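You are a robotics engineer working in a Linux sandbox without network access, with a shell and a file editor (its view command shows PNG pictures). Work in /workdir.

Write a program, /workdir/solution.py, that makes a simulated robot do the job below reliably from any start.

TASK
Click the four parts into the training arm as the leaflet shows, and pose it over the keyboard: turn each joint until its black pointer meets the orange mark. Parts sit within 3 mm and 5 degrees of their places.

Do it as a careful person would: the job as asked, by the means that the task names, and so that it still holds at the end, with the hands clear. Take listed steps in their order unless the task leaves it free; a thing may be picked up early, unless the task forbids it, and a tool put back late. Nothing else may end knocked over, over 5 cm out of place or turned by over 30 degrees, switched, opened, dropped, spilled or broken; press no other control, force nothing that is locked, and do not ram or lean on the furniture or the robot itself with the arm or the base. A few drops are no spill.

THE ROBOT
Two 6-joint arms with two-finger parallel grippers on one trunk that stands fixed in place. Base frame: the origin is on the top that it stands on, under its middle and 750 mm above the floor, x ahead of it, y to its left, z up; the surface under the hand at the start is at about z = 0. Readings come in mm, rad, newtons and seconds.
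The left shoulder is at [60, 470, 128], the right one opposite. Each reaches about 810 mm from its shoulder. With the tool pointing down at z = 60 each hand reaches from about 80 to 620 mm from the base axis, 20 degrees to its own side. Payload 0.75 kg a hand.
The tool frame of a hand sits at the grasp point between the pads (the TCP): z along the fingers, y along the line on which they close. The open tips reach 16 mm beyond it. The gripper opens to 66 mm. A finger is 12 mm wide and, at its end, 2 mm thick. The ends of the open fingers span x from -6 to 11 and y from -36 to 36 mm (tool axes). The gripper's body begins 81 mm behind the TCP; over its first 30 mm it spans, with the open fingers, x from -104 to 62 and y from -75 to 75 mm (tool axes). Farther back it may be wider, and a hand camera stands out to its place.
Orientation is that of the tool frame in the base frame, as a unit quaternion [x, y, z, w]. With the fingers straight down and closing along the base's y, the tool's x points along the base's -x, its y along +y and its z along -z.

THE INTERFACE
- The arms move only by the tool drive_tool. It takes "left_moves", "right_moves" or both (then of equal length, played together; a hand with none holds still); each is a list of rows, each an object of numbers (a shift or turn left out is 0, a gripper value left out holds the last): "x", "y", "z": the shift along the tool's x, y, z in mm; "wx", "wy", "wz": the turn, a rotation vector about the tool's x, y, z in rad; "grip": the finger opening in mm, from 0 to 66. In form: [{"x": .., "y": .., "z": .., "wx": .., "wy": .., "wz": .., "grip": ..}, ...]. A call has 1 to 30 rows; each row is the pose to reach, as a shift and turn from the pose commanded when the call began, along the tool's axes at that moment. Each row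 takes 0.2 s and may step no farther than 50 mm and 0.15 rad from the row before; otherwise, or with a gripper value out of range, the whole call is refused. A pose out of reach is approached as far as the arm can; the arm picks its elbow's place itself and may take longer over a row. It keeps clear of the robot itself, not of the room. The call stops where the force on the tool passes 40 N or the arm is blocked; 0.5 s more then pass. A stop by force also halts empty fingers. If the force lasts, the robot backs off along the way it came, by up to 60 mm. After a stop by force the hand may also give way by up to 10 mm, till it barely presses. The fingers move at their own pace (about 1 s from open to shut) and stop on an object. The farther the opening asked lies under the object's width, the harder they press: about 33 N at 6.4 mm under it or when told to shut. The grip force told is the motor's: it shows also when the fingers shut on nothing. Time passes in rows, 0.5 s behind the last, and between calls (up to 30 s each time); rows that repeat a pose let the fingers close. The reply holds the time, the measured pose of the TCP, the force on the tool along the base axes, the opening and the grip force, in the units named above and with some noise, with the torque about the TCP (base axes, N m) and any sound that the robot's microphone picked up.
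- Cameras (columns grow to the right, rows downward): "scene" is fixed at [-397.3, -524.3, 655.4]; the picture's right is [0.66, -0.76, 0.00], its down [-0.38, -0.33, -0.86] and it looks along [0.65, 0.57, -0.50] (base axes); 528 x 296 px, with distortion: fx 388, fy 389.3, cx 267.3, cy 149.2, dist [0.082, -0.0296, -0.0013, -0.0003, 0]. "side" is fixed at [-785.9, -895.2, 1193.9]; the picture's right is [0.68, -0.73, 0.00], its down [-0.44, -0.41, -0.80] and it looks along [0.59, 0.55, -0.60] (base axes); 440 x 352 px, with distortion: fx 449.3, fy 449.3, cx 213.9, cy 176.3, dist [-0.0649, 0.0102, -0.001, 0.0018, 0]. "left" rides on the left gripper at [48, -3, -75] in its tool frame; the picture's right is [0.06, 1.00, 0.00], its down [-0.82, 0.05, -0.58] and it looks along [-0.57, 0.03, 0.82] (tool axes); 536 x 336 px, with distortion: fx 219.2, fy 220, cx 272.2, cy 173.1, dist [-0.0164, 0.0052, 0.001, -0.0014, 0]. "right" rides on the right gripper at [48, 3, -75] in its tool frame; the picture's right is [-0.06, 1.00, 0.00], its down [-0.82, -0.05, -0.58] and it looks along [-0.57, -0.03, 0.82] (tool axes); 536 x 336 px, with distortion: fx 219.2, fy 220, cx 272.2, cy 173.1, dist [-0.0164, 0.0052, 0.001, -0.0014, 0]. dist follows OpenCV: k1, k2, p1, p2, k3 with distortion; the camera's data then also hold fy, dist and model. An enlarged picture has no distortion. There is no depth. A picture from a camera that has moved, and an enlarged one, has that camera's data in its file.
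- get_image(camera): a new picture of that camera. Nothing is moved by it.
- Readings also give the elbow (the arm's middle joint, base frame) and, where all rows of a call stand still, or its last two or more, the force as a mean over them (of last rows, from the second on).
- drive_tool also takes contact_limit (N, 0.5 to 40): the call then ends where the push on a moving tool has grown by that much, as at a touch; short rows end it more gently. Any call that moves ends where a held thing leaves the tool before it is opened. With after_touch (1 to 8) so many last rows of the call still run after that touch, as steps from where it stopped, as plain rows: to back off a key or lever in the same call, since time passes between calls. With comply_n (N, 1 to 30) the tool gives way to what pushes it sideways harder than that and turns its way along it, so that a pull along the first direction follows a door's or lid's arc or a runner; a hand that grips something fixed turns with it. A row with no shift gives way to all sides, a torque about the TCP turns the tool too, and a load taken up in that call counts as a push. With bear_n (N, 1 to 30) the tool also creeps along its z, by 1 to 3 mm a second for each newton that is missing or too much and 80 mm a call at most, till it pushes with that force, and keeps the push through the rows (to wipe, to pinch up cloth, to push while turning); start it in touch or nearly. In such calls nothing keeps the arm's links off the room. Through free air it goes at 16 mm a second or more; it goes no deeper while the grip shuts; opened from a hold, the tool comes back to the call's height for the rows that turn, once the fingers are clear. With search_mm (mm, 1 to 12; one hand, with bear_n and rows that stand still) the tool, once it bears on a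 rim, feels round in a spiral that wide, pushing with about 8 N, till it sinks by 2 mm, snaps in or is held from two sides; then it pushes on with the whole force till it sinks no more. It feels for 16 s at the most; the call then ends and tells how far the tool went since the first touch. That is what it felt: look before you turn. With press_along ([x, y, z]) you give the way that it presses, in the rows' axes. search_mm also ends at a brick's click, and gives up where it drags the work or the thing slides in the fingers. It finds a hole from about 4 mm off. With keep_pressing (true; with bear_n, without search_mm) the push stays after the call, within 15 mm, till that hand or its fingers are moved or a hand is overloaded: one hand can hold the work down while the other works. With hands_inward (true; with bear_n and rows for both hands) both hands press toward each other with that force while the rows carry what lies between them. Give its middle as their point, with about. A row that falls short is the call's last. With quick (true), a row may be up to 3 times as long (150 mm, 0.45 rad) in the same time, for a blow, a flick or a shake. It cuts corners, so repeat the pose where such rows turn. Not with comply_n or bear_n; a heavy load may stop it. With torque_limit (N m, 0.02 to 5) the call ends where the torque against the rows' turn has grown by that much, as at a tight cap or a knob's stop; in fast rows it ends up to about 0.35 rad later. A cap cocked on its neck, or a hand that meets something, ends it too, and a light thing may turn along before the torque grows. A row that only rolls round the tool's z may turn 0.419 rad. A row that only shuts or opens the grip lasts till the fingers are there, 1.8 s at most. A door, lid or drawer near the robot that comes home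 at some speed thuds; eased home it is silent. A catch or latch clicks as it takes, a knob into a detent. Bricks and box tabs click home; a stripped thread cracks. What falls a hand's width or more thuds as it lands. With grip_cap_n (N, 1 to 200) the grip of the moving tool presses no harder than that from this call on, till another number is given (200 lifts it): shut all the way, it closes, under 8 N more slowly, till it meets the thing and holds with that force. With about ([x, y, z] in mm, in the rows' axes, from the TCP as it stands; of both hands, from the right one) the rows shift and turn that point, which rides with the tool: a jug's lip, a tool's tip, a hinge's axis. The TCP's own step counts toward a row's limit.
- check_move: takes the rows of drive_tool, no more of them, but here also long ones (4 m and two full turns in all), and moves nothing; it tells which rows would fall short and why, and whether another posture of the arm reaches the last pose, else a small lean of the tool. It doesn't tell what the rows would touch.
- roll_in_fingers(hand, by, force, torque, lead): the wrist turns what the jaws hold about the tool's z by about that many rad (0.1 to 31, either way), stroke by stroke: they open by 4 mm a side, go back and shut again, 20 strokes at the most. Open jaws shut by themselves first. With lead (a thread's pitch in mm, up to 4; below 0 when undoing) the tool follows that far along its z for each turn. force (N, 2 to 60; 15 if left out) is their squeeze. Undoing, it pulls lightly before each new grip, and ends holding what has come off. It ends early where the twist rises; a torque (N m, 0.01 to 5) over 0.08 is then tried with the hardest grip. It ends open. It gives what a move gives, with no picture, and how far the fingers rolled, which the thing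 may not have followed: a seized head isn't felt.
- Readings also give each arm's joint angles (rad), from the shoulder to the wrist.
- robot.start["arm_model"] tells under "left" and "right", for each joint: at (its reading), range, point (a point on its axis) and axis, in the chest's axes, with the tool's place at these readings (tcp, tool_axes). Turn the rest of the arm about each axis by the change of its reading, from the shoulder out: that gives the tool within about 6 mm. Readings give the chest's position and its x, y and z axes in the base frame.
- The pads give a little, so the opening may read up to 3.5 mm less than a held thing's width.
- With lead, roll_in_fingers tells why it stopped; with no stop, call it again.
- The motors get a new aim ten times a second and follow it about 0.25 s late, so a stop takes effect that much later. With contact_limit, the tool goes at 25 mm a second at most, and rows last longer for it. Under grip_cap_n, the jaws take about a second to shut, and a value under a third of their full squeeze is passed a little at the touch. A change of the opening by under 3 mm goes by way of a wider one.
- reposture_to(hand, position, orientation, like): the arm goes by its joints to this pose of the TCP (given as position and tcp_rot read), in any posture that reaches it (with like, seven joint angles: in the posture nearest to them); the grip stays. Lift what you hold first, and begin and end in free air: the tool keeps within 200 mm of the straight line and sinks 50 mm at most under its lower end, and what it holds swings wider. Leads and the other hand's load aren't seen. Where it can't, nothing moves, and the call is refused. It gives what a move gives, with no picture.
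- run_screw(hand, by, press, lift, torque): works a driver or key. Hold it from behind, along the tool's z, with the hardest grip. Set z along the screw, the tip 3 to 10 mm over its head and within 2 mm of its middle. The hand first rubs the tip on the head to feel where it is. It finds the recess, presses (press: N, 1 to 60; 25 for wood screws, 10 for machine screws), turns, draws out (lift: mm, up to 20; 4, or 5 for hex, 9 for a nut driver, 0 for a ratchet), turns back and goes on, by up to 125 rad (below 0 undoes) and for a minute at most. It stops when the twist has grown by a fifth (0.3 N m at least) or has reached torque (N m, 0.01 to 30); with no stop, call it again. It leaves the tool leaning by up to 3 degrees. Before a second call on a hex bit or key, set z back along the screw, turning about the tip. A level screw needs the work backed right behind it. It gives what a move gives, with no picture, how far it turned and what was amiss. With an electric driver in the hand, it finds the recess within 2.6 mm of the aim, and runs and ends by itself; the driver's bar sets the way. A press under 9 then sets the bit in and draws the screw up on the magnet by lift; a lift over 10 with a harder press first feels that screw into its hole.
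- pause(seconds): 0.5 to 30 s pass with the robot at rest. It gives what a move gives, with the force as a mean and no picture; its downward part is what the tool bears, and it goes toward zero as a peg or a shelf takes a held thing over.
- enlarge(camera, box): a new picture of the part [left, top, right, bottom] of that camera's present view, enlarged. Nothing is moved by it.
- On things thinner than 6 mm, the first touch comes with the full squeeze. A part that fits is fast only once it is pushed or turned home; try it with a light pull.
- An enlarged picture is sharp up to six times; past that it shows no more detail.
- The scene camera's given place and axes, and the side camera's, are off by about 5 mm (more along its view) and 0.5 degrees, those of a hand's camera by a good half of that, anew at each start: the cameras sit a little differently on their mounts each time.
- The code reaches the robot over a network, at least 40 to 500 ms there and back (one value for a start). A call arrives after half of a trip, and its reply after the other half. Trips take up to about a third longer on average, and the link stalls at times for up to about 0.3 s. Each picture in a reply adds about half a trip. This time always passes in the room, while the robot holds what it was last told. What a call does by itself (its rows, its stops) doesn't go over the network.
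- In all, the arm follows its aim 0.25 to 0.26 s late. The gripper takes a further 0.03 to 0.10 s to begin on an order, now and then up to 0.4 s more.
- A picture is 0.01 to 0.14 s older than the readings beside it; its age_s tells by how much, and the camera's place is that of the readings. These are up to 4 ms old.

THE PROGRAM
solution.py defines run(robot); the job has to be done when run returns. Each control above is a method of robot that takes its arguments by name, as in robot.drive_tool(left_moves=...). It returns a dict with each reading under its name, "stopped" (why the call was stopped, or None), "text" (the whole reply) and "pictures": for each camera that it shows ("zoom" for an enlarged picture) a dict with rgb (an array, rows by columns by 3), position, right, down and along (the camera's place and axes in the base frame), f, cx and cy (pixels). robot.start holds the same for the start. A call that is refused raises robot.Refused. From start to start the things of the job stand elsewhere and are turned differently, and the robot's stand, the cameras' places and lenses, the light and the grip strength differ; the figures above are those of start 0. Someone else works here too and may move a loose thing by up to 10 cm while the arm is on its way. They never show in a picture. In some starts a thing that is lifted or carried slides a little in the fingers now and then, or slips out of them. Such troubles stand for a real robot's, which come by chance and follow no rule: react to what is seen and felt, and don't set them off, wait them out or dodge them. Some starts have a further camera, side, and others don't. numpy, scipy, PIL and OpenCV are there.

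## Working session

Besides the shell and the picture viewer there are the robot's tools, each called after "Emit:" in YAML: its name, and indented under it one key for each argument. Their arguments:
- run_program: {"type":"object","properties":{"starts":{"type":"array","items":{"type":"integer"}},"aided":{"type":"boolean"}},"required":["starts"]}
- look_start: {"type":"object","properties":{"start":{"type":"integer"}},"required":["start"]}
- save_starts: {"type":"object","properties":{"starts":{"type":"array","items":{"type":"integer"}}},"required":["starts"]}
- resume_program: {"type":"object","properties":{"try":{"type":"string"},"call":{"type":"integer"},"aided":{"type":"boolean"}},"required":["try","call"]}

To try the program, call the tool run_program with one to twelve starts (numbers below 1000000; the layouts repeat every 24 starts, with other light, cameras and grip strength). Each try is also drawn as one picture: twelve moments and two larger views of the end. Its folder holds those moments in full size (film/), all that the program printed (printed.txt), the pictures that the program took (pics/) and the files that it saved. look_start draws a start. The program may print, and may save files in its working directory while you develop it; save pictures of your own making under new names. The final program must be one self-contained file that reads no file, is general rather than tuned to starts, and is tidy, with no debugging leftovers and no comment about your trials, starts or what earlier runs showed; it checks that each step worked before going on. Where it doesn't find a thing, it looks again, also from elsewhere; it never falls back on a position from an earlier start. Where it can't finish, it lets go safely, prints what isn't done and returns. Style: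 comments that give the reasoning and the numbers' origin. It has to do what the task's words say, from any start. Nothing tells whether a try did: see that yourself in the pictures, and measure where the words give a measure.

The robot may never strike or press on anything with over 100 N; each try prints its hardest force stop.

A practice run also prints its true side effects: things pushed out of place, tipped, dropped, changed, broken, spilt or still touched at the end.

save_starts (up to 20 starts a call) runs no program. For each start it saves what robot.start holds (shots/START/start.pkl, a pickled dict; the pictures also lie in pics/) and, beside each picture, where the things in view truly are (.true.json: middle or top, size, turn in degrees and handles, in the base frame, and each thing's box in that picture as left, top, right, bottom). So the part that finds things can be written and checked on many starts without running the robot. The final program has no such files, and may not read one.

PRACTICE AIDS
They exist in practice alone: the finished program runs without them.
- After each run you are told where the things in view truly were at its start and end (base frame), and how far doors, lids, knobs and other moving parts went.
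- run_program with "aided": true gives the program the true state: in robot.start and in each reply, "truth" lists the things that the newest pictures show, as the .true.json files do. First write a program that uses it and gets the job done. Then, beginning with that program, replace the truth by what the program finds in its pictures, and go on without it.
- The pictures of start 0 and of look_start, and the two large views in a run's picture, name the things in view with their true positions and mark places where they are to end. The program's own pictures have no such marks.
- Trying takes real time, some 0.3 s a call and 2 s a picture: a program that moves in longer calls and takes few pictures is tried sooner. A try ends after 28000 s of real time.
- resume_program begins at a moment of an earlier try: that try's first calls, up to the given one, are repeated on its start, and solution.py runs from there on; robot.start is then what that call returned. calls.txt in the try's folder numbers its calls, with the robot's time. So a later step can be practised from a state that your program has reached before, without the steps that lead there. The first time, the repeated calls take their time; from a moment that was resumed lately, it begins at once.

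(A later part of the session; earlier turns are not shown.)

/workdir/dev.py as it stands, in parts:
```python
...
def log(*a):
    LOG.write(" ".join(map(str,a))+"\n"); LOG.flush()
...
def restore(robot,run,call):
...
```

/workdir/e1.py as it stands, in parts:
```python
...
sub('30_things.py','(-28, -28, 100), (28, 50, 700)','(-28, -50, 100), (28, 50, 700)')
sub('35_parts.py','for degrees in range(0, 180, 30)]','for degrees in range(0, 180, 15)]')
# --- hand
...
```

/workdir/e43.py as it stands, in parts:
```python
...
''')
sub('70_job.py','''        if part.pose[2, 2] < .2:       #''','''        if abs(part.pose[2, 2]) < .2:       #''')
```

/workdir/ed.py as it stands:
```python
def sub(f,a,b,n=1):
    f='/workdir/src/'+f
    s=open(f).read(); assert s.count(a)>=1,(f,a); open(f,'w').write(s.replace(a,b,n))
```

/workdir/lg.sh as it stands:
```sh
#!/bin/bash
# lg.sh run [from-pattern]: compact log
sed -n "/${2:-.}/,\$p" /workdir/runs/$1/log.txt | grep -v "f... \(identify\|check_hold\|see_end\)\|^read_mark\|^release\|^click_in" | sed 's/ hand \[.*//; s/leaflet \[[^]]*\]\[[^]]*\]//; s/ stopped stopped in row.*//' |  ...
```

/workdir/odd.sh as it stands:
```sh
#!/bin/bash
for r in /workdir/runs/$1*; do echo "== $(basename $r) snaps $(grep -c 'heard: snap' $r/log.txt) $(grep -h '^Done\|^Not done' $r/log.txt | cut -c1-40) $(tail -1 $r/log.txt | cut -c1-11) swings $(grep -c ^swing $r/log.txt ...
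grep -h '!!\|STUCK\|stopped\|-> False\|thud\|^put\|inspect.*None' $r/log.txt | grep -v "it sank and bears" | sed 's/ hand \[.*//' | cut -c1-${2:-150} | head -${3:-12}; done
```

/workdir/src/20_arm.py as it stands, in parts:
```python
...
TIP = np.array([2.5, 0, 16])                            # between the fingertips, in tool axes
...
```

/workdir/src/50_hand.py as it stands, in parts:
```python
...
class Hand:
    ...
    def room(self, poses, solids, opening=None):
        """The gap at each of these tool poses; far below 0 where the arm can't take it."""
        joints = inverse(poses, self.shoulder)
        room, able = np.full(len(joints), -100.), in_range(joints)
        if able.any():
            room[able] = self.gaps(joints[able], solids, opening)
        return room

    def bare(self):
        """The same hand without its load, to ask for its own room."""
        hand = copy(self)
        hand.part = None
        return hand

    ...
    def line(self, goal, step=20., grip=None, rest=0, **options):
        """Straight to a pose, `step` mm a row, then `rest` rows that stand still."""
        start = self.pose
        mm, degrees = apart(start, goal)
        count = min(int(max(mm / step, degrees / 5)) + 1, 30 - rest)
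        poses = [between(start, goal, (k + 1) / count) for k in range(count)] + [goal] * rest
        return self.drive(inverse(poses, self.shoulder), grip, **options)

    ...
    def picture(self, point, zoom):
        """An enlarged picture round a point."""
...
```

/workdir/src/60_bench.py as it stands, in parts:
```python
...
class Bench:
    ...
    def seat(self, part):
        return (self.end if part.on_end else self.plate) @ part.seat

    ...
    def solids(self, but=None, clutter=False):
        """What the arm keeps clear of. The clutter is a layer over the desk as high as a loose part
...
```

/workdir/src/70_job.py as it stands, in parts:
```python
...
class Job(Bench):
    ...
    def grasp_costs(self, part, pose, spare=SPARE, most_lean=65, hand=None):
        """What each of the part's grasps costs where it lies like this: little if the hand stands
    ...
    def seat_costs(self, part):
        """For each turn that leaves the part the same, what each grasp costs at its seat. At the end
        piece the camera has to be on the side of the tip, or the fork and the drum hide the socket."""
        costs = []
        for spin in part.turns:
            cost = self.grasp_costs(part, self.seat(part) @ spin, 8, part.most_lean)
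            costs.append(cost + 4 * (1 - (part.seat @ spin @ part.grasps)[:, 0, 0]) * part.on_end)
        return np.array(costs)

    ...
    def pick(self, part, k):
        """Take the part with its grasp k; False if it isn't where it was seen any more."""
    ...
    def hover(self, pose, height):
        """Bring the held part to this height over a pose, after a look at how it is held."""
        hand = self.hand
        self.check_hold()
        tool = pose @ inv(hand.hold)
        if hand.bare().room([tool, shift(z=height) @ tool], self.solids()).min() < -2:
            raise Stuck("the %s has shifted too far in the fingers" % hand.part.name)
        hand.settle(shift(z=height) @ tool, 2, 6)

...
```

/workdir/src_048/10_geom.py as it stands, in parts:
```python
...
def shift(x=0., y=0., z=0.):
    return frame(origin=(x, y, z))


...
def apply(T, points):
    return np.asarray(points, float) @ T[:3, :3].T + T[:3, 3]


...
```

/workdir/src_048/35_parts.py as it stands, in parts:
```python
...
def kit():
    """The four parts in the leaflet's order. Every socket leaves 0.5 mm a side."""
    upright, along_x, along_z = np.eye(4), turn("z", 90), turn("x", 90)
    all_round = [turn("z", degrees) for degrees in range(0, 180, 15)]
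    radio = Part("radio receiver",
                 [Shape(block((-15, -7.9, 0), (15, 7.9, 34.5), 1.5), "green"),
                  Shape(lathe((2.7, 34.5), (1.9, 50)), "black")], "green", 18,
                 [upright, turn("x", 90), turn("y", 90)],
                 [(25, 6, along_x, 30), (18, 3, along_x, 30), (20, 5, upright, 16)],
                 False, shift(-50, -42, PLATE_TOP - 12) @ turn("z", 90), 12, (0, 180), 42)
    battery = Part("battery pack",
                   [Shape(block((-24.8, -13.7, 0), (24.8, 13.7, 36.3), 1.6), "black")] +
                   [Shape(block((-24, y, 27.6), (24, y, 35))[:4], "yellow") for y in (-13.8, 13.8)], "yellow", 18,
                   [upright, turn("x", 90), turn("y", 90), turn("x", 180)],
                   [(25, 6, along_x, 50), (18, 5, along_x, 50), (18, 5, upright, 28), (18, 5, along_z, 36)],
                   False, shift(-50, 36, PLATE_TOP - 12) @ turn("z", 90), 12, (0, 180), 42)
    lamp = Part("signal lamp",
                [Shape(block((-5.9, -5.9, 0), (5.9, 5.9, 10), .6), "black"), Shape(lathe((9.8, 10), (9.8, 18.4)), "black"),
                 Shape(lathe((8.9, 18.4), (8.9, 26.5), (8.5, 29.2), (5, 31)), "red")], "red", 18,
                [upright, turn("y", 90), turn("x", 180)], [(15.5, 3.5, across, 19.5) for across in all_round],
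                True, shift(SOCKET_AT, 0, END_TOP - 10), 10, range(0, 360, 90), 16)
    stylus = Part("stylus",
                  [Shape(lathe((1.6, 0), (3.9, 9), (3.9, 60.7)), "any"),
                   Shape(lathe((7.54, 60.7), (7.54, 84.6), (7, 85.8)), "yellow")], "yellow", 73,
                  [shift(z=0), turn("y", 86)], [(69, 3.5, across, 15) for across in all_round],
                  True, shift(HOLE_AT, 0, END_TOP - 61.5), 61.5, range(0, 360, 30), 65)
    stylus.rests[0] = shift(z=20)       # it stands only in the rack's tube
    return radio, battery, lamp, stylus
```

Emit:
run_program:
  starts: [12,23,61,2000,2001,2002,2003,2004]
  aided: true

```text
start 12: the program ran to its end; ended at 1116 s after 479 calls; force stops 0; side effects: none; picture: runs/051_start12/film.png
truly, at the start (base frame, mm): battery pack middle [112.0, -49.0, 18.0], turned -81.0 degrees; radio receiver middle [388.0, 10.0, 25.0], turned 36.0 degrees; signal lamp middle [371.0, 241.0, 16.0], turned -49.0 degrees; stylus middle [330.0, 55.0, 63.0], turned 0.0 degrees; usb stick middle [372.0, -192.0, 154.0], turned -177.0 degrees; left mouse button middle [322.0, -44.0, 23.0], slid to -0.0 (shut 0.0, open 1.0); computer power button middle [387.0, -197.0, 317.0], slid to -0.0 (shut 0.0, open 1.0); eject button middle [388.0, -222.0, 255.0], slid to -0.0 (shut 0.0, open 1.0); scroll wheel middle [325.0, -59.0, 22.0], turned to -0.0 degrees (shut 0.0, open 360.0); right mouse button middle [318.0, -73.0, 23.0], slid to -0.0 (shut 0.0, open 1.0); training arm elbow middle [192.0, 274.0, 166.0], turned to 45.0 degrees (shut -75.0, open 45.0); training arm shoulder middle [192.0, 210.0, 196.0], turned to 0.0 degrees (shut -30.0, open 75.0); disc tray middle [451.0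, -214.0, 262.0], slid to 0.0 (shut 0.0, open 130.0); mouse middle [295.0, -55.0, 18.0], turned -98.0 degrees; training arm wrist middle [192.0, 348.0, 145.0], turned to -45.0 degrees (shut -75.0, open 75.0); keypad point key middle [469.0, 21.0, 20.0], slid to -0.0 (shut 0.0, open 4.0)
truly, at the end (base frame, mm): battery pack middle [120.0, 246.0, 32.0], turned 90.0 degrees; radio receiver middle [120.0, 168.0, 39.0], turned -91.0 degrees; signal lamp middle [465.0, 283.0, 144.0], turned -75.0 degrees; stylus middle [492.0, 290.0, 121.0], turned -111.0 degrees; training arm wrist middle [464.0, 282.0, 128.0], turned to -14.9 degrees (shut -75.0, open 75.0); training arm elbow middle [385.0, 261.0, 138.0], turned to -44.1 degrees (shut -75.0, open 45.0); training arm shoulder middle [273.0, 231.0, 147.0], turned to 60.6 degrees (shut -30.0, open 75.0); training arm leaflet middle [265.0, -285.0, 115.0], turned -90.0 degrees; left alt key middle [461.0, 356.0, 20.0], slid to -0.0 (shut 0.0, open 4.0); letter x key middle [480.0, 350.0, 22.0], slid to -0.0 (shut 0.0, open 4.0); letter z key middle [480.0, 369.0, 22.0], slid to -0.0 (shut 0.0, open 4.0); letter c key middle [481.0, 331.0, 22.0], slid to -0.0 (shut 0.0, open 4.0); left system key middle [460.0, 380.0, 20.0], slid to -0.0 (shut 0.0, open 4.0); letter s key middle [499.0, 360.0, 23.0], slid to -0.0 (shut 0.0, open 4.0); letter d key middle [499.0, 340.0, 23.0], slid to -0.0 (shut 0.0, open 4.0); letter v key middle [481.0, 311.0, 22.0], slid to -0.0 (shut 0.0, open 4.0)
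truly, parts that move: left mouse button slides from 0 (shut) to 1 (open) mm: -0 at the start, -0 to -0 on the way, -0 at the end; computer power button slides from 0 (shut) to 1 (open) mm: -0 at the start, -0 to -0 on the way, -0 at the end; eject button slides from 0 (shut) to 1 (open) mm: -0 at the start, -0 to -0 on the way, -0 at the end; scroll wheel turns from 0 (shut) to 360 (open) degrees: -0 at the start, -0 to -0 on the way, -0 at the end; right mouse button slides from 0 (shut) to 1 (open) mm: -0 at the start, -0 to -0 on the way, -0 at the end; training arm elbow turns from -75 (shut) to 45 (open) degrees: 45 at the start, -45.3 to 45 on the way, -44.1 at the end; training arm shoulder turns from -30 (shut) to 75 (open) degrees: 0 at the start, 0 to 60.6 on the way, 60.6 at the end; disc tray slides from 0 (shut) to 130 (open) mm: 0 at the start, 0 to 0 on the way, 0 at the end

start 23: the program ran to its end; ended at 1063 s after 511 calls; force stops 0; side effects: none; picture: runs/051_start23/film.png
truly, at the start (base frame, mm): battery pack middle [146.0, -7.0, 25.0], turned -2.0 degrees; radio receiver middle [274.0, 111.0, 25.0], turned 95.0 degrees; signal lamp middle [387.0, 116.0, 16.0], turned -177.0 degrees; stylus middle [328.0, -12.0, 63.0], turned -2.0 degrees; training arm wrist middle [192.0, 298.0, 145.0], turned to -45.0 degrees (shut -75.0, open 75.0); training arm elbow middle [192.0, 224.0, 166.0], turned to 45.0 degrees (shut -75.0, open 45.0); left mouse button middle [322.0, -94.0, 23.0], slid to -0.0 (shut 0.0, open 1.0); scroll wheel middle [325.0, -109.0, 22.0], turned to -0.0 degrees (shut 0.0, open 360.0); right mouse button middle [318.0, -123.0, 23.0], slid to -0.0 (shut 0.0, open 1.0); training arm shoulder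 middle [192.0, 160.0, 196.0], turned to 0.0 degrees (shut -30.0, open 75.0); usb stick middle [372.0, -242.0, 154.0], turned -177.0 degrees; mouse middle [295.0, -105.0, 18.0], turned -98.0 degrees; keypad point key middle [469.0, -29.0, 20.0], slid to -0.0 (shut 0.0, open 4.0); keypad zero key middle [468.0, -1.0, 20.0], slid to -0.0 (shut 0.0, open 4.0); keypad enter key middle [479.0, -48.0, 21.0], slid to -0.0 (shut 0.0, open 4.0); right arrow key middle [467.0, 32.0, 20.0], slid to -0.0 (shut 0.0, open 4.0)
truly, at the end (base frame, mm): battery pack middle [120.0, 196.0, 32.0], turned -90.0 degrees; radio receiver middle [120.0, 118.0, 39.0], turned -90.0 degrees; signal lamp middle [465.0, 234.0, 146.0], turned 15.0 degrees; stylus middle [492.0, 241.0, 123.0], turned 113.0 degrees; training arm elbow middle [385.0, 212.0, 139.0], turned to -44.6 degrees (shut -75.0, open 45.0); training arm shoulder middle [273.0, 182.0, 147.0], turned to 60.6 degrees (shut -30.0, open 75.0); training arm wrist middle [464.0, 234.0, 130.0], turned to -15.1 degrees (shut -75.0, open 75.0); training arm leaflet middle [265.0, -335.0, 115.0], turned -90.0 degrees; computer power button middle [387.0, -247.0, 317.0], slid to -0.0 (shut 0.0, open 1.0); training arm turret middle [192.0, 160.0, 68.0], turned to 15.2 degrees (shut -45.0, open 135.0); left alt key middle [461.0, 306.0, 20.0], slid to -0.0 (shut 0.0, open 4.0); left system key middle [460.0, 330.0, 20.0], slid to -0.0 (shut 0.0, open 4.0); space key middle [462.0, 240.0, 20.0], slid to -0.0 (shut 0.0, open 4.0); disc tray middle [451.0, -264.0, 262.0], slid to 0.0 (shut 0.0, open 130.0); left control key middle [460.0, 356.0, 20.0], slid to -0.0 (shut 0.0, open 4.0); letter c key middle [480.0, 281.0, 22.0], slid to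 -0.0 (shut 0.0, open 4.0)
truly, parts that move: training arm wrist turns from -75 (shut) to 75 (open) degrees: -45 at the start, -45.2 to -15.1 on the way, -15.1 at the end; training arm elbow turns from -75 (shut) to 45 (open) degrees: 45 at the start, -44.8 to 45 on the way, -44.6 at the end; left mouse button slides from 0 (shut) to 1 (open) mm: -0 at the start, -0 to -0 on the way, -0 at the end; scroll wheel turns from 0 (shut) to 360 (open) degrees: -0 at the start, -0 to -0 on the way, -0 at the end; right mouse button slides from 0 (shut) to 1 (open) mm: -0 at the start, -0 to -0 on the way, -0 at the end; training arm shoulder turns from -30 (shut) to 75 (open) degrees: 0 at the start, 0 to 60.6 on the way, 60.6 at the end; keypad point key slides from 0 (shut) to 4 (open) mm: -0 at the start, -0 to -0 on the way, -0 at the end; keypad zero key slides from 0 (shut) to 4 (open) mm: -0 at the start, -0 to -0 on the way, -0 at the end

start 61: the program ran to its end; ended at 997 s after 465 calls; force stops 0; side effects: none; picture: runs/051_start61/film.png
truly, at the start (base frame, mm): battery pack middle [169.0, 52.0, 25.0], turned -3.0 degrees; radio receiver middle [286.0, 125.0, 25.0], turned -32.0 degrees; signal lamp middle [352.0, 142.0, 16.0], turned 17.0 degrees; stylus middle [351.0, 41.0, 63.0], turned -3.0 degrees; training arm elbow middle [192.0, 274.0, 166.0], turned to 45.0 degrees (shut -75.0, open 45.0); left mouse button middle [322.0, -44.0, 23.0], slid to -0.0 (shut 0.0, open 1.0); scroll wheel middle [325.0, -59.0, 22.0], turned to -0.0 degrees (shut 0.0, open 360.0); right mouse button middle [318.0, -73.0, 23.0], slid to -0.0 (shut 0.0, open 1.0); usb stick middle [372.0, -192.0, 154.0], turned -177.0 degrees; training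 arm wrist middle [192.0, 348.0, 145.0], turned to -45.0 degrees (shut -75.0, open 75.0); training arm shoulder middle [192.0, 210.0, 196.0], turned to 0.0 degrees (shut -30.0, open 75.0); mouse middle [295.0, -55.0, 18.0], turned -98.0 degrees; arm kit rack middle [251.0, 47.0, 40.0], turned -3.0 degrees; disc tray middle [451.0, -214.0, 262.0], slid to 0.0 (shut 0.0, open 130.0); keypad point key middle [469.0, 21.0, 20.0], slid to -0.0 (shut 0.0, open 4.0); keypad enter key middle [479.0, 2.0, 21.0], slid to -0.0 (shut 0.0, open 4.0)
truly, at the end (base frame, mm): battery pack middle [120.0, 246.0, 33.0], turned -91.0 degrees; radio receiver middle [120.0, 168.0, 39.0], turned -90.0 degrees; signal lamp middle [465.0, 283.0, 145.0], turned -165.0 degrees; stylus middle [492.0, 290.0, 122.0], turned 18.0 degrees; training arm shoulder middle [273.0, 232.0, 147.0], turned to 60.5 degrees (shut -30.0, open 75.0); training arm elbow middle [385.0, 262.0, 139.0], turned to -44.4 degrees (shut -75.0, open 45.0); training arm leaflet middle [265.0, -285.0, 115.0], turned -90.0 degrees; training arm wrist middle [464.0, 283.0, 129.0], turned to -14.9 degrees (shut -75.0, open 75.0); usb stick middle [372.0, -192.0, 154.0], turned -177.0 degrees; usb stick middle [330.0, -441.0, 8.0], turned -22.0 degrees; disc tray middle [451.0, -214.0, 262.0], slid to 0.0 (shut 0.0, open 130.0); blank disc middle [275.0, -550.0, 10.0], turned -90.0 degrees; disc holder middle [275.0, -550.0, 10.0], turned -90.0 degrees; training arm turret middle [192.0, 210.0, 68.0], turned to 15.0 degrees (shut -45.0, open 135.0); left alt key middle [461.0, 356.0, 20.0], slid to -0.0 (shut 0.0, open 4.0); fan lead middle [328.0, 488.0, 19.0]
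truly, parts that move: training arm elbow turns from -75 (shut) to 45 (open) degrees: 45 at the start, -44.4 to 45 on the way, -44.4 at the end; left mouse button slides from 0 (shut) to 1 (open) mm: -0 at the start, -0 to -0 on the way, -0 at the end; scroll wheel turns from 0 (shut) to 360 (open) degrees: -0 at the start, -0 to -0 on the way, -0 at the end; right mouse button slides from 0 (shut) to 1 (open) mm: -0 at the start, -0 to -0 on the way, -0 at the end; training arm wrist turns from -75 (shut) to 75 (open) degrees: -45 at the start, -45.4 to -14.9 on the way, -14.9 at the end; training arm shoulder turns from -30 (shut) to 75 (open) degrees: 0 at the start, 0 to 60.5 on the way, 60.5 at the end; disc tray slides from 0 (shut) to 130 (open) mm: 0 at the start, 0 to 0 on the way, 0 at the end; keypad point key slides from 0 (shut) to 4 (open) mm: -0 at the start, -0 to -0 on the way, -0 at the end

start 2000: the program ran to its end; ended at 952 s after 454 calls; force stops 0; side effects: none; picture: runs/051_start2000/film.png
truly, at the start (base frame, mm): battery pack middle [119.0, -82.0, 18.0], turned -171.0 degrees; radio receiver middle [378.0, 101.0, 25.0], turned -152.0 degrees; signal lamp middle [283.0, 99.0, 16.0], turned 115.0 degrees; stylus middle [305.0, 28.0, 63.0], turned 2.0 degrees; training arm shoulder middle [192.0, 160.0, 196.0], turned to 0.0 degrees (shut -30.0, open 75.0); training arm elbow middle [192.0, 224.0, 166.0], turned to 45.0 degrees (shut -75.0, open 45.0); training arm wrist middle [192.0, 298.0, 145.0], turned to -45.0 degrees (shut -75.0, open 75.0); usb stick middle [372.0, -242.0, 154.0], turned -177.0 degrees; left mouse button middle [322.0, -94.0, 23.0], slid to -0.0 (shut 0.0, open 1.0); scroll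 wheel middle [325.0, -109.0, 22.0], turned to -0.0 degrees (shut 0.0, open 360.0); right mouse button middle [318.0, -123.0, 23.0], slid to -0.0 (shut 0.0, open 1.0); mouse middle [295.0, -105.0, 18.0], turned -98.0 degrees; disc tray middle [451.0, -264.0, 262.0], slid to 0.0 (shut 0.0, open 130.0); training arm turret middle [192.0, 160.0, 68.0], turned to 90.0 degrees (shut -45.0, open 135.0); keypad point key middle [469.0, -29.0, 20.0], slid to -0.0 (shut 0.0, open 4.0); keypad enter key middle [479.0, -48.0, 21.0], slid to -0.0 (shut 0.0, open 4.0)
truly, at the end (base frame, mm): battery pack middle [120.0, 196.0, 33.0], turned -91.0 degrees; radio receiver middle [120.0, 118.0, 39.0], turned -90.0 degrees; signal lamp middle [465.0, 235.0, 147.0], turned 16.0 degrees; stylus middle [491.0, 242.0, 124.0], turned -64.0 degrees; training arm elbow middle [385.0, 213.0, 140.0], turned to -44.6 degrees (shut -75.0, open 45.0); training arm leaflet middle [265.0, -335.0, 115.0], turned -90.0 degrees; eject button middle [388.0, -272.0, 255.0], slid to -0.0 (shut 0.0, open 1.0); training arm wrist middle [464.0, 234.0, 131.0], turned to -15.0 degrees (shut -75.0, open 75.0); training arm shoulder middle [273.0, 182.0, 147.0], turned to 60.4 degrees (shut -30.0, open 75.0); usb stick middle [372.0, -242.0, 154.0], turned -177.0 degrees; disc tray middle [451.0, -264.0, 262.0], slid to 0.0 (shut 0.0, open 130.0); left system key middle [460.0, 330.0, 20.0], slid to -0.0 (shut 0.0, open 4.0); left alt key middle [461.0, 306.0, 20.0], slid to -0.0 (shut 0.0, open 4.0); left control key middle [460.0, 356.0, 20.0], slid to -0.0 (shut 0.0, open 4.0); letter z key middle [480.0, 319.0, 22.0], slid to -0.0 (shut 0.0, open 4.0); left shift key middle [479.0, 350.0, 22.0], slid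 to -0.0 (shut 0.0, open 4.0)
truly, parts that move: training arm shoulder turns from -30 (shut) to 75 (open) degrees: 0 at the start, 0 to 60.6 on the way, 60.4 at the end; training arm elbow turns from -75 (shut) to 45 (open) degrees: 45 at the start, -44.9 to 45 on the way, -44.6 at the end; training arm wrist turns from -75 (shut) to 75 (open) degrees: -45 at the start, -45.4 to -15 on the way, -15 at the end; left mouse button slides from 0 (shut) to 1 (open) mm: -0 at the start, -0 to -0 on the way, -0 at the end; scroll wheel turns from 0 (shut) to 360 (open) degrees: -0 at the start, -0 to -0 on the way, -0 at the end; right mouse button slides from 0 (shut) to 1 (open) mm: -0 at the start, -0 to -0 on the way, -0 at the end; disc tray slides from 0 (shut) to 130 (open) mm: 0 at the start, 0 to 0 on the way, 0 at the end; training arm turret turns from -45 (shut) to 135 (open) degrees: 90 at the start, 14.7 to 90.5 on the way, 15.1 at the end

start 2001: the program ran to its end; ended at 918 s after 408 calls; force stops 0; side effects: none; picture: runs/051_start2001/film.png
truly, at the start (base frame, mm): battery pack middle [57.0, 116.0, 18.0], turned -76.0 degrees; radio receiver middle [293.0, 245.0, 25.0], turned -126.0 degrees; signal lamp middle [350.0, 245.0, 16.0], turned -1.0 degrees; stylus middle [334.0, 122.0, 63.0], turned -2.0 degrees; training arm elbow middle [192.0, 326.0, 163.0], turned to 45.0 degrees (shut -75.0, open 45.0); training arm shoulder middle [192.0, 264.0, 196.0], turned to 2.5 degrees (shut -30.0, open 75.0); training arm wrist middle [192.0, 399.0, 134.0], turned to -39.2 degrees (shut -75.0, open 75.0); twenty-four volt fan middle [425.0, -430.0, 13.0], turned -71.0 degrees; twenty-four volt fan rotor middle [425.0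, -430.0, 11.0], turned to -0.0 degrees (shut 0.0, open 360.0); twelve volt fan middle [398.0, -560.0, 13.0], turned -94.0 degrees; twelve volt fan rotor middle [398.0, -560.0, 11.0], turned to -0.0 degrees (shut 0.0, open 360.0); usb stick middle [330.0, -391.0, 8.0], turned -22.0 degrees; blank disc middle [275.0, -500.0, 10.0], turned -90.0 degrees; disc holder middle [275.0, -500.0, 10.0], turned -90.0 degrees; twelve volt fan plug middle [517.0, -546.0, 5.0], turned -94.0 degrees; usb stick middle [278.0, -370.0, 8.0], turned -114.0 degrees
truly, at the end (base frame, mm): battery pack middle [120.0, 296.0, 32.0], turned 89.0 degrees; radio receiver middle [120.0, 218.0, 39.0], turned 88.0 degrees; signal lamp middle [465.0, 333.0, 145.0], turned -164.0 degrees; stylus middle [492.0, 340.0, 122.0], turned -84.0 degrees; twenty-four volt fan middle [425.0, -430.0, 13.0], turned -71.0 degrees; twenty-four volt fan rotor middle [425.0, -430.0, 11.0], turned to -0.0 degrees (shut 0.0, open 360.0); twelve volt fan middle [398.0, -560.0, 13.0], turned -94.0 degrees; twelve volt fan rotor middle [398.0, -560.0, 11.0], turned to -0.0 degrees (shut 0.0, open 360.0); usb stick middle [330.0, -391.0, 8.0], turned -22.0 degrees; blank disc middle [275.0, -500.0, 10.0], turned -90.0 degrees; disc holder middle [275.0, -500.0, 10.0], turned -90.0 degrees; twelve volt fan plug middle [517.0, -546.0, 5.0], turned -94.0 degrees; usb stick middle [278.0, -370.0, 8.0], turned -114.0 degrees; twenty-four volt fan lead middle [533.0, -416.0, 3.0]; training arm elbow middle [385.0, 311.0, 139.0], turned to -44.6 degrees (shut -75.0, open 45.0); twelve volt fan lead middle [503.0, -589.0, 3.0]
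truly, parts that move: training arm elbow turns from -75 (shut) to 45 (open) degrees: 45 at the start, -45.3 to 45 on the way, -44.6 at the end; training arm shoulder turns from -30 (shut) to 75 (open) degrees: 2.5 at the start, 2.3 to 60.5 on the way, 60.3 at the end; training arm wrist turns from -75 (shut) to 75 (open) degrees: -39.2 at the start, -45 to -14.9 on the way, -14.9 at the end; twenty-four volt fan rotor turns from 0 (shut) to 360 (open) degrees: -0 at the start, -0 to -0 on the way, -0 at the end; twelve volt fan rotor turns from 0 (shut) to 360 (open) degrees: -0 at the start, -0 to -0 on the way, -0 at the end; training arm turret turns from -45 (shut) to 135 (open) degrees: 90.3 at the start, 15 to 90.4 on the way, 15.2 at the end; space key slides from 0 (shut) to 4 (open) mm: -0 at the start, -0 to -0 on the way, -0 at the end; keypad zero key slides from 0 (shut) to 4 (open) mm: -0 at the start, -0 to -0 on the way, -0 at the end

start 2002: the program ran to its end; ended at 1022 s after 448 calls; force stops 0; side effects: none; picture: runs/051_start2002/film.png
truly, at the start (base frame, mm): battery pack middle [67.0, -70.0, 18.0], turned 112.0 degrees; radio receiver middle [303.0, 183.0, 25.0], turned 33.0 degrees; signal lamp middle [383.0, 19.0, 16.0], turned 159.0 degrees; stylus middle [297.0, 50.0, 63.0], turned 4.0 degrees; usb stick middle [372.0, -192.0, 154.0], turned -177.0 degrees; eject button middle [388.0, -222.0, 255.0], slid to -0.0 (shut 0.0, open 1.0); left mouse button middle [322.0, -44.0, 23.0], slid to -0.0 (shut 0.0, open 1.0); scroll wheel middle [325.0, -59.0, 22.0], turned to -0.0 degrees (shut 0.0, open 360.0); right mouse button middle [318.0, -73.0, 23.0], slid to -0.0 (shut 0.0, open 1.0); disc tray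 middle [451.0, -214.0, 262.0], slid to 0.0 (shut 0.0, open 130.0); mouse middle [295.0, -55.0, 18.0], turned -98.0 degrees; keypad enter key middle [479.0, 2.0, 21.0], slid to -0.0 (shut 0.0, open 4.0); keypad point key middle [469.0, 21.0, 20.0], slid to -0.0 (shut 0.0, open 4.0); left control key middle [460.0, 406.0, 20.0], slid to -0.0 (shut 0.0, open 4.0); left system key middle [460.0, 380.0, 20.0], slid to -0.0 (shut 0.0, open 4.0); left shift key middle [479.0, 400.0, 22.0], slid to -0.0 (shut 0.0, open 4.0)
truly, at the end (base frame, mm): battery pack middle [120.0, 246.0, 32.0], turned 90.0 degrees; radio receiver middle [120.0, 168.0, 39.0], turned -90.0 degrees; signal lamp middle [465.0, 284.0, 146.0], turned -165.0 degrees; stylus middle [492.0, 291.0, 123.0], turned 101.0 degrees; training arm elbow middle [385.0, 262.0, 140.0], turned to -44.5 degrees (shut -75.0, open 45.0); training arm shoulder middle [273.0, 232.0, 147.0], turned to 60.4 degrees (shut -30.0, open 75.0); training arm leaflet middle [265.0, -285.0, 115.0], turned -90.0 degrees; training arm wrist middle [464.0, 284.0, 130.0], turned to -15.0 degrees (shut -75.0, open 75.0); eject button middle [388.0, -222.0, 255.0], slid to -0.0 (shut 0.0, open 1.0); usb stick middle [278.0, -421.0, 8.0], turned -114.0 degrees; usb stick middle [330.0, -441.0, 8.0], turned -22.0 degrees; disc tray middle [451.0, -214.0, 262.0], slid to 0.0 (shut 0.0, open 130.0); blank disc middle [275.0, -550.0, 10.0], turned -90.0 degrees; disc holder middle [275.0, -550.0, 10.0], turned -90.0 degrees; training arm turret middle [192.0, 210.0, 68.0], turned to 15.2 degrees (shut -45.0, open 135.0); space key middle [462.0, 290.0, 20.0], slid to -0.0 (shut 0.0, open 4.0)
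truly, parts that move: eject button slides from 0 (shut) to 1 (open) mm: -0 at the start, -0 to -0 on the way, -0 at the end; left mouse button slides from 0 (shut) to 1 (open) mm: -0 at the start, -0 to -0 on the way, -0 at the end; scroll wheel turns from 0 (shut) to 360 (open) degrees: -0 at the start, -0 to -0 on the way, -0 at the end; right mouse button slides from 0 (shut) to 1 (open) mm: -0 at the start, -0 to -0 on the way, -0 at the end; disc tray slides from 0 (shut) to 130 (open) mm: 0 at the start, 0 to 0 on the way, 0 at the end; keypad enter key slides from 0 (shut) to 4 (open) mm: -0 at the start, -0 to -0 on the way, -0 at the end; keypad point key slides from 0 (shut) to 4 (open) mm: -0 at the start, -0 to -0 on the way, -0 at the end; left control key slides from 0 (shut) to 4 (open) mm: -0 at the start, -0 to -0 on the way, -0 at the end

start 2003: the simulator could not run this start; take another

start 2004: the program ran to its end; ended at 1177 s after 494 calls; force stops 0; side effects: none; picture: runs/051_start2004/film.png
truly, at the start (base frame, mm): battery pack middle [112.0, -49.0, 18.0], turned -81.0 degrees; radio receiver middle [388.0, 10.0, 25.0], turned 36.0 degrees; signal lamp middle [371.0, 241.0, 16.0], turned -49.0 degrees; stylus middle [330.0, 55.0, 63.0], turned 0.0 degrees; usb stick middle [372.0, -192.0, 154.0], turned -177.0 degrees; training arm shoulder middle [192.0, 210.0, 196.0], turned to 0.0 degrees (shut -30.0, open 75.0); training arm elbow middle [192.0, 274.0, 166.0], turned to 45.0 degrees (shut -75.0, open 45.0); left mouse button middle [322.0, -44.0, 23.0], slid to -0.0 (shut 0.0, open 1.0); scroll wheel middle [325.0, -59.0, 22.0], turned to -0.0 degrees (shut 0.0, open 360.0); disc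 tray middle [451.0, -214.0, 262.0], slid to 0.0 (shut 0.0, open 130.0); right mouse button middle [318.0, -73.0, 23.0], slid to -0.0 (shut 0.0, open 1.0); training arm wrist middle [192.0, 348.0, 145.0], turned to -45.0 degrees (shut -75.0, open 75.0); mouse middle [295.0, -55.0, 18.0], turned -98.0 degrees; keypad enter key middle [479.0, 2.0, 21.0], slid to -0.0 (shut 0.0, open 4.0); keypad point key middle [469.0, 21.0, 20.0], slid to -0.0 (shut 0.0, open 4.0); keypad three key middle [488.0, 21.0, 22.0], slid to -0.0 (shut 0.0, open 4.0)
truly, at the end (base frame, mm): battery pack middle [120.0, 246.0, 33.0], turned 89.0 degrees; radio receiver middle [120.0, 168.0, 39.0], turned 89.0 degrees; signal lamp middle [465.0, 284.0, 146.0], turned 105.0 degrees; stylus middle [492.0, 291.0, 124.0], turned 107.0 degrees; training arm elbow middle [385.0, 262.0, 140.0], turned to -44.7 degrees (shut -75.0, open 45.0); training arm wrist middle [464.0, 283.0, 131.0], turned to -15.0 degrees (shut -75.0, open 75.0); training arm leaflet middle [265.0, -285.0, 115.0], turned -90.0 degrees; training arm shoulder middle [273.0, 232.0, 147.0], turned to 60.5 degrees (shut -30.0, open 75.0); usb stick middle [278.0, -421.0, 8.0], turned -114.0 degrees; usb stick middle [330.0, -441.0, 8.0], turned -22.0 degrees; disc tray middle [451.0, -214.0, 262.0], slid to 0.0 (shut 0.0, open 130.0); blank disc middle [275.0, -550.0, 10.0], turned -90.0 degrees; disc holder middle [275.0, -550.0, 10.0], turned -90.0 degrees; monitor screen middle [697.0, 251.0, 215.0], turned to 10.4 degrees (shut -5.0, open 22.0); space key middle [462.0, 290.0, 20.0], slid to -0.0 (shut 0.0, open 4.0); left alt key middle [461.0, 356.0, 20.0], slid to -0.0 (shut 0.0, open 4.0)
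truly, parts that move: training arm shoulder turns from -30 (shut) to 75 (open) degrees: 0 at the start, -0.3 to 60.5 on the way, 60.5 at the end; training arm elbow turns from -75 (shut) to 45 (open) degrees: 45 at the start, -45.1 to 45 on the way, -44.7 at the end; left mouse button slides from 0 (shut) to 1 (open) mm: -0 at the start, -0 to -0 on the way, -0 at the end; scroll wheel turns from 0 (shut) to 360 (open) degrees: -0 at the start, -0 to -0 on the way, -0 at the end; disc tray slides from 0 (shut) to 130 (open) mm: 0 at the start, 0 to 0 on the way, 0 at the end; right mouse button slides from 0 (shut) to 1 (open) mm: -0 at the start, -0 to -0 on the way, -0 at the end; training arm wrist turns from -75 (shut) to 75 (open) degrees: -45 at the start, -45.4 to -15 on the way, -15 at the end; keypad enter key slides from 0 (shut) to 4 (open) mm: -0 at the start, -0 to -0 on the way, -0 at the end
```

```bash
cd /workdir; ./odd.sh 051 | grep -v "^covered.*False"; grep -h "foot\|miss" runs/051*/log.txt | tr '\n' ';' | sed 's/  */ /g'
```

```text
== 051_start12 snaps 4 Done. real 890 s  swings 4 surveys 1
   ** t363.7 stopped stopped in row 11 (left hand): the held thing left the tool; the commanded pose is now the measured one
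pick(battery, 65) c121-137 t364 STUCK the left arm was stopped: stopped in row 11 (left hand): the held thing left the tool; the commanded pose is now
put([342.1 392.6   0. ] y0.0 t0.0) c197-208 t557 -> None
== 051_start2000 snaps 4 Done. real 803 s  swings 4 surveys 1
put([345.9 340.5   0. ] y150.0 t0.0) c128-136 t360 -> None
   ** t412.6 stopped stopped in row 11 (left hand): the held thing left the tool; the commanded pose is now the measured one
press_in(battery, [0. 0. 0.] y0.0 t0.0) c156-158 t413 STUCK the left arm was stopped: stopped in row 11 (left hand): the held thing left the tool; the
== 051_start2001 snaps 4 Done. real 770 s  swings 4 surveys 1
put([308.9 415.3   0. ] y90.0 t0.0) c238-246 t606 -> None
== 051_start2002 snaps 4 Done. real 827 s  swings 4 surveys 1
put([334.9 389.6   0. ] y-120.0 t0.0) c140-150 t396 -> None
pick(stylus, 649) c340-357 t834 STUCK the hand doesn't get down to its place
== 051_start2004 snaps 4 Done. real 926 s  swings 4 surveys 1
pick(radio, 366) c83-102 t284 STUCK the hand doesn't get down to its place
press_in(radio, [0. 0. 0.] y180.0 t0.0) c130-150 t397 STUCK the radio receiver doesn't click in
   !! c152 short 28 mm 2.6 deg; q0 [-1.38, 0.19, 2.0, 0.02, 1.19, 0.2] goal [-1.38, 0.1, 1.92, 0.02, 1.37, 0.2] now [-1.34, 0.15, 1.94, 0.04, 1.32, 0.
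put([341.8 392.6   0. ] y150.0 t0.0) c153-165 t432 -> None
put([341.8 392.6   0. ] y-30.0 t0.0) c267-275 t706 -> None
== 051_start23 snaps 4 Done. real 859 s  swings 4 surveys 2
identify(signal, [396. 123.  20.]) c60-68 t188 -> False None | lamp [413.0, 189.0, 16.0][-178.0, 0]
put([350.2 344.7   0. ] y90.0 t0.0) c223-232 t547 -> None
== 051_start61 snaps 4 Done. real 839 s  swings 4 surveys 1
drop_in(signal, [0. 0. 0.] y0.0 t0.0) c268-273 t623 STUCK the signal lamp has shifted too far in the fingers
put([312.1 367.3   0. ] y-150.0 t0.0) c275-284 t650 -> None
 foot [0.12, -0.35, 0.72]; foot [-0.14, 0.02, 0.68]; miss [-0.4, -0.01, -2.33]; miss [0.43, 0.41, -51.8]; foot [-0.18, 0.52, -0.75]; foot [-0.81, 1.03, 0.25]; miss [0.08, 0.25, -1.31]; miss [0.22, 0.03, -51.95]; foot [-0.14, 0.56, -1.26]; foot [-0.34, 0.14, 0.05]; miss [0.25, 0.45, -1.03]; miss [0.55, 0.08, -51.22]; foot [-0.29, -0.64, -0.3]; foot [-0.87, -0.69, 0.63]; miss [-0.43, 0.04, -4.31]; miss [0.12, -0.08, -52.28]; foot [0.11, 0.41, 2.02]; foot [0.21, 0.51, 1.92]; foot [-0.94, -0.71, 2.8]; foot [-0.18, -0.6, 0.65]; miss [0.02, 0.39, -1.02]; miss [0.43, -0.19, -51.81]; foot [0.1, -1.11, 0.2]; foot [-0.26, -1.75, 0.58]; miss [-0.52, -0.36, -0.89]; miss [0.88, 0.22, -52.25]; foot [0.49, 0.52, 0.01]; foot [-0.82, -1.26, 0.06]; miss [-0.35, 0.1, -2.42]; miss [0.55, -0.64, -53.18];
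```

```bash
cd /workdir && ./lg.sh 051_start2004 '^plan(radio' 200 | head -24; grep -A14 "^plan(stylus" runs/051_start2002/log.txt | head -34 | cut -c1-200; grep -B8 "shifted too far" runs/051_start61/log.txt | cut -c1-160
```

```text
plan(radio, False) c83-83 t250 -> (366, None)
  f031 pick 0.96 [0.66, 0.22, -0.0, 0.07, -0.06, 0.37] [31]
pick(radio, 366) c83-102 t284 STUCK the hand doesn't get down to its place
free_hand() c102-104 t289 -> None
  f032 see_plate 0.99 [0.16, -0.95, 0.0, -0.0, 0.0, -0.22] [32, 33]
see_plate() c104-110 t305 -> None [172.8 211.6   0. ] y0.3 t0.0
  f033 fit_angles 0.84 [89.96, -0.69, 44.98, -43.83] [34, 35]
see_arm() c110-115 t318 -> None [ 90.   -0.7  45.  -43.8] | shoulder [-0.3] elbow [45.0] wrist [-44.9]  turret [90.1] arm [170.0, 210.0, 13.0][-90.0, 0]
recover() c102-115 t318 -> None
plan(radio, False) c115-115 t318 -> (366, None)
  f034 pick 0.97 [0.58, 0.51, 0.0, 0.05, -0.07, 0.41] [36]
check_hold() c129-130 t346 -> None [-2.1  0.4 26.2] y179.9 t165.0
pick(radio, 366) c115-130 t346 -> True
check_hold() c132-133 t354 -> None [-2.   0.3 26.2] y179.8 t165.2
   foot [0.11, 0.41, 2.02]
   foot [0.21, 0.51, 1.92]
press_in(radio, [0. 0. 0.] y180.0 t0.0) c130-150 t397 STUCK the radio receiver doesn't click in
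   !! c152 short 28 mm 2.6 deg; q0 [-1.38, 0.19, 2.0, 0.02, 1.19, 0.2] goal [-1.38, 0.1, 1.92, 0.02, 1.37, 0.2] now [-1.34, 0.15, 1.94, 0.04, 1.32, 0.2] 
check_hold() c152-153 t401 -> None [-2.   0.2 26.2] y179.8 t165.2
check_hold() c156-157 t416 -> None [-1.8  0.1 27. ] y179.9 t164.8
put([341.8 392.6   0. ] y150.0 t0.0) c153-165 t432 -> None
set_down() c153-165 t432 -> None
free_hand() c150-165 t432 -> None
  f043 see_plate 0.96 [0.19, 0.3, -0.0, 0.0, -0.0, -0.07] [41, 42]
plan(stylus, False) c340-340 t805 -> (649, None) hand [363.2 355.9 300. ] y105.0 t153.7 g65.5
  f075 pick 1.00 [-0.38, -0.49, 0.03, 0.13, -0.03, 0.02] [71]
pick(stylus, 649) c340-357 t834 STUCK the hand doesn't get down to its place
free_hand() c357-359 t838 -> None hand [292.   48.9 128.2] y95.3 t177.9 g26.6
  f076 see_plate 0.81 [-1.01, -0.24, 0.0, 0.0, 0.0, 0.23] [72, 73]
see_plate() c359-364 t849 -> None [165.1 209.4   0. ] y0.1 t0.0
  f077 fit_angles 0.73 [15.06, 60.34, -44.77, -14.3] [74, 75]
see_arm() c364-368 t857 -> None [ 15.1  60.3 -44.8 -14.3] | elbow [-44.5] shoulder [60.2] wrist [-15.4] leaflet [265.0, -285.0, 115.0][-90.0, 0] turret [15.2] arm [170.0, 210.0, 13.0][-90.0, 0]
recover() c357-368 t857 -> None hand [362.9 311.  378.1] y119.8 t174.8 g65.3
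covered(stylus) c368-368 t857 -> False hand [362.9 311.  378.1] y119.8 t174.8 g65.3
plan(stylus, False) c368-368 t857 -> (648, None) hand [362.9 311.  378.1] y119.8 t174.8 g65.3
  f078 pick 1.00 [-0.9, 0.6, -0.02, -0.02, -0.09, 0.02] [76]
  f079 check_hold 0.80 [-0.41, 0.05, 0.07, 0.34, 0.63, -0.03] [77]
  f080 check_hold 0.80 [-0.65, 0.09, 0.53, 0.37, 0.88, -0.03] [77]
check_hold() c386-387 t893 -> None [ 2.5  0.  80.2] y-119.7 t179.7
pick(stylus, 648) c368-387 t893 -> True hand [290.1  55.5 158.4] y-84.1 t178.6 g13.5
  f081 see_end 0.97 [-0.67, 0.14, -1.15, 0.0, -0.66, 0.22] [78, 79]
  f082 check_hold 0.87 [0.01, -0.06, 0.12, -0.1, -0.0, -0.02] [80]
  f083 check_hold 0.87 [-0.3, -0.03, 0.69, -0.09, 0.22, -0.02] [80]
check_hold() c393-394 t908 -> None [ 2.5  0.1 80.3] y-119.7 t179.8
  f084 see_end 0.97 [0.09, -0.33, 0.47, -0.0, -0.08, -0.01] [81]
  f085 see_end 0.97 [-0.0, 0.34, 0.08, -0.0, 0.02, 0.19] [82]
  f086 see_end 0.96 [0.2, -0.22, -0.19, -0.01, -0.04, -0.05] [83]
  f087 see_end 0.95 [-0.02, 0.1, 0.44, -0.01, 0.03, -0.02] [84]
  f088 see_end 0.94 [-0.2, 0.24, -0.24, 0.02, 0.17, 0.03] [85]
  f049 check_hold 0.79 [-0.35, -0.01, 0.01, -0.02, -0.51, -0.23] [54]
  f050 check_hold 0.78 [-0.36, -0.0, 0.02, -0.03, -0.58, -0.25] [54]
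check_hold() c267-268 t616 -> None [ 2.   0.1 22.8] y-0.1 t179.1
pick(signal, 73) c251-268 t616 -> True hand [359.7 147.3  77.1] y107.2 t178.6 g18.5
  f051 see_end 0.91 [-0.47, -0.73, -0.45, -0.0, 0.02, 0.35] [55, 56]
  f052 check_hold 0.70 [-0.08, 0.06, 0.16, -0.02, -0.31, -0.25] [57]
  f053 check_hold 0.71 [-0.24, 0.07, 0.48, -0.04, -0.25, -0.26] [57]
check_hold() c272-273 t623 -> None [ 1.9  0.2 23. ] y-0.4 t178.8
drop_in(signal, [0. 0. 0.] y0.0 t0.0) c268-273 t623 STUCK the signal lamp has shifted too far in the fingers
```

```bash
cd /workdir && cat > e44.py <<'EOF'
from ed import sub
sub('70_job.py','''        if hand.bare().room([tool, shift(z=height) @ tool], self.solids()).min() < -2:''','''        if hand.bare().room([shift(z=z) @ tool for z in (8, height)], self.solids()).min() < 0:''')
sub('35_parts.py','''(20, 5, upright, 16)]''','''(25, 5, upright, 16)]''')
sub('70_job.py','''        piece the camera has to be on the side of the tip, or the fork and the drum hide the socket."""
        costs = []
        for spin in part.turns:
            cost = self.grasp_costs(part, self.seat(part) @ spin, 8, part.most_lean)
''','''        piece the camera has to be on the side of the tip, or the fork and the drum hide the socket.
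        Pressed into the plate, a part rides up in the fingers by as much as 3 mm."""
        costs = []
        for spin in part.turns:
            cost = self.grasp_costs(part, self.seat(part) @ shift(z=0 if part.on_end else -3) @ spin, 8, part.most_lean)
''')
EOF
python3 e44.py; cat >> dev.py <<'EOF'
_lower=Hand.lower
def _l(self,point,goal,within=1.,step=3.):
    rows=[]; line=self.line
    def spy(*a,**k):
        r=line(*a,**k); rows.append('%s F%s'%(np.round(goal-apply(self.pose,point),1).tolist(),np.round(self.force).astype(int).tolist())); return r
    self.line=spy; m0=goal-apply(self.pose,point)
    try: _lower(self,point,goal,within,step)
    finally:
        del self.line
        if len(rows)>8: log('   ~~ c%d lower'%NCALL[0],np.round(m0,1).tolist(),' '.join(rows),'q',np.round(self.joints,2).tolist())
Hand.lower=_l
EOF
cat > x4.py <<'EOF'
def _run(robot):
    b=restore(robot.r,'051_start2002',340); s=b.parts[3]
    try: b.pick(s,649)
    except Stuck as e: log(e)
    log(b.hand.reply['text'])
    b.hand.picture(apply(b.hand.pose,TIP),1.5)
    for c in ('scene','left'): robot.get_image(camera=c)
EOF
./mk.sh x4.py; python3 q4.py 2>&1 | tail -20
```

```text
Traceback (most recent call last):
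  File "/workdir/q4.py", line 20, in <module>
    a=a0.copy(); a[0]=15; r.append(sw(AXIS_GRIPS,a))
                                   ~~^^^^^^^^^^^^^^
  File "/workdir/q4.py", line 19, in sw
    c=min(b.grip_cost(g,w,way) for g,w in grips); b.set_angles(goal); return c
  File "/workdir/q4.py", line 19, in <genexpr>
    c=min(b.grip_cost(g,w,way) for g,w in grips); b.set_angles(goal); return c
                                   ^^^
ValueError: too many values to unpack (expected 2)
```

Emit:
resume_program:
  try: "051_start2002"
  call: 340
  aided: true

```text
start 2002: the program ran to its end; ended at 821 s after 21 calls; force stops 0; side effects: arm stylus is still touched; picture: runs/052_start2002/film.png
truly, at the start (base frame, mm): battery pack middle [67.0, -70.0, 18.0], turned 112.0 degrees; radio receiver middle [303.0, 183.0, 25.0], turned 33.0 degrees; signal lamp middle [383.0, 19.0, 16.0], turned 159.0 degrees; stylus middle [297.0, 50.0, 63.0], turned 4.0 degrees; usb stick middle [372.0, -192.0, 154.0], turned -177.0 degrees; eject button middle [388.0, -222.0, 255.0], slid to -0.0 (shut 0.0, open 1.0); left mouse button middle [322.0, -44.0, 23.0], slid to -0.0 (shut 0.0, open 1.0); scroll wheel middle [325.0, -59.0, 22.0], turned to -0.0 degrees (shut 0.0, open 360.0); right mouse button middle [318.0, -73.0, 23.0], slid to -0.0 (shut 0.0, open 1.0); disc tray middle [451.0, -214.0, 262.0], slid to 0.0 (shut 0.0, open 130.0); mouse middle [295.0, -55.0, 18.0], turned -98.0 degrees; keypad enter key middle [479.0, 2.0, 21.0], slid to -0.0 (shut 0.0, open 4.0); keypad point key middle [469.0, 21.0, 20.0], slid to -0.0 (shut 0.0, open 4.0); left control key middle [460.0, 406.0, 20.0], slid to -0.0 (shut 0.0, open 4.0); left system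 key middle [460.0, 380.0, 20.0], slid to -0.0 (shut 0.0, open 4.0); left shift key middle [479.0, 400.0, 22.0], slid to -0.0 (shut 0.0, open 4.0)
truly, at the end (base frame, mm): battery pack middle [120.0, 246.0, 32.0], turned 90.0 degrees; radio receiver middle [120.0, 168.0, 39.0], turned -90.0 degrees; signal lamp middle [465.0, 282.0, 141.0], turned -165.0 degrees; stylus middle [297.0, 54.0, 126.0], turned 4.0 degrees; left mouse button middle [322.0, -44.0, 23.0], slid to -0.0 (shut 0.0, open 1.0); scroll wheel middle [325.0, -59.0, 22.0], turned to -0.0 degrees (shut 0.0, open 360.0); arm kit rack middle [197.0, 46.0, 40.0], turned 6.0 degrees; mouse middle [295.0, -55.0, 18.0], turned -98.0 degrees; training arm shoulder middle [273.0, 231.0, 148.0], turned to 60.3 degrees (shut -30.0, open 75.0); right mouse button middle [318.0, -73.0, 23.0], slid to -0.0 (shut 0.0, open 1.0); training arm turret middle [192.0, 210.0, 68.0], turned to 14.8 degrees (shut -45.0, open 135.0); keypad zero key middle [468.0, 49.0, 20.0], slid to -0.0 (shut 0.0, open 4.0); right arrow key middle [468.0, 82.0, 20.0], slid to -0.0 (shut 0.0, open 4.0); keypad point key middle [469.0, 21.0, 20.0], slid to -0.0 (shut 0.0, open 4.0); down arrow key middle [467.0, 102.0, 20.0], slid to -0.0 (shut 0.0, open 4.0); training arm elbow middle [384.0, 261.0, 137.0], turned to -42.5 degrees (shut -75.0, open 45.0)
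truly, parts that move: eject button slides from 0 (shut) to 1 (open) mm: -0 at the start, -0 to -0 on the way, -0 at the end; left mouse button slides from 0 (shut) to 1 (open) mm: -0 at the start, -0 to -0 on the way, -0 at the end; scroll wheel turns from 0 (shut) to 360 (open) degrees: -0 at the start, -0 to -0 on the way, -0 at the end; right mouse button slides from 0 (shut) to 1 (open) mm: -0 at the start, -0 to -0 on the way, -0 at the end; disc tray slides from 0 (shut) to 130 (open) mm: 0 at the start, 0 to 0 on the way, 0 at the end; keypad enter key slides from 0 (shut) to 4 (open) mm: -0 at the start, -0 to -0 on the way, -0 at the end; keypad point key slides from 0 (shut) to 4 (open) mm: -0 at the start, -0 to -0 on the way, -0 at the end; left control key slides from 0 (shut) to 4 (open) mm: -0 at the start, -0 to -0 on the way, -0 at the end
```

```bash
cd /workdir && cut -c1-900 runs/052_start2002/log.txt | head -20; sed -n '341,360p' runs/051_start2002/calls.txt | tr '\n' ';'; echo; sed -n '84,104p' runs/051_start2004/calls.txt | tr '\n' ';'
```

```text
  f001 pick 1.00 [0.1, -0.93, 0.0, 0.11, -0.01, -0.0] [1]
  f002 check_hold 0.91 [0.23, 0.16, 0.02, 0.02, 0.95, -0.04] [2]
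  f003 check_hold 0.91 [0.15, 0.17, 0.18, 0.05, 1.08, -0.03] [2]
check_hold() c357-358 t818 -> None [ 4.1 -0.2 78.4] y59.9 t178.9
pick(stylus, 649) c342-358 t818 -> True hand [292.8  48.7 158.9] y95.5 t178.3 g13.4
time_s: 818.3
left_position: [295.2, 44.3, 157.8]
left_tcp_rot: [0.664, 0.748, 0.006, -0.002]
left_ft_force: [0.1, 0.0, -1.3]
left_moment: [-0.03, 0.02, -0.03]
left_grip_width: 13.4
left_grasp_force: 26.2
left_joint angles: [1.07, 0.466, 0.0, 1.143, -0.01, 1.541, -0.382]
left_elbow: [150.9, 306.2, 369.2]
right_position: [168.6, -403.2, 300.7]
right_tcp_rot: [0.0, 1.0, 0.009, 0.005]
right_ft_force: [0.4, -0.4, -0.1]
right_moment: [0.0, -0.02, -0.02]
right_grip_width: 65.9
right_grasp_force: 0.0
341 812.8 s drive_tool;342 814.2 s drive_tool;343 814.6 s enlarge;344 816.5 s drive_tool;345 818.0 s drive_tool;346 820.1 s drive_tool;347 821.4 s drive_tool;348 822.7 s drive_tool;349 823.9 s drive_tool;350 825.2 s drive_tool;351 826.5 s drive_tool;352 827.8 s drive_tool;353 829.0 s drive_tool;354 830.3 s drive_tool;355 831.6 s drive_tool;356 832.9 s drive_tool;357 834.1 s drive_tool;358 835.5 s pause;359 837.6 s drive_tool;360 841.9 s drive_tool;
84 257.8 s drive_tool;85 261.0 s drive_tool;86 262.3 s drive_tool;87 262.7 s enlarge;88 265.3 s drive_tool;89 267.2 s drive_tool;90 268.6 s drive_tool;91 270.3 s drive_tool;92 271.6 s drive_tool;93 272.9 s drive_tool;94 274.2 s drive_tool;95 275.4 s drive_tool;96 276.7 s drive_tool;97 278.0 s drive_tool;98 279.3 s drive_tool;99 280.6 s drive_tool;100 281.9 s drive_tool;101 283.1 s drive_tool;102 284.4 s drive_tool;103 285.8 s pause;104 288.7 s drive_tool;
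```

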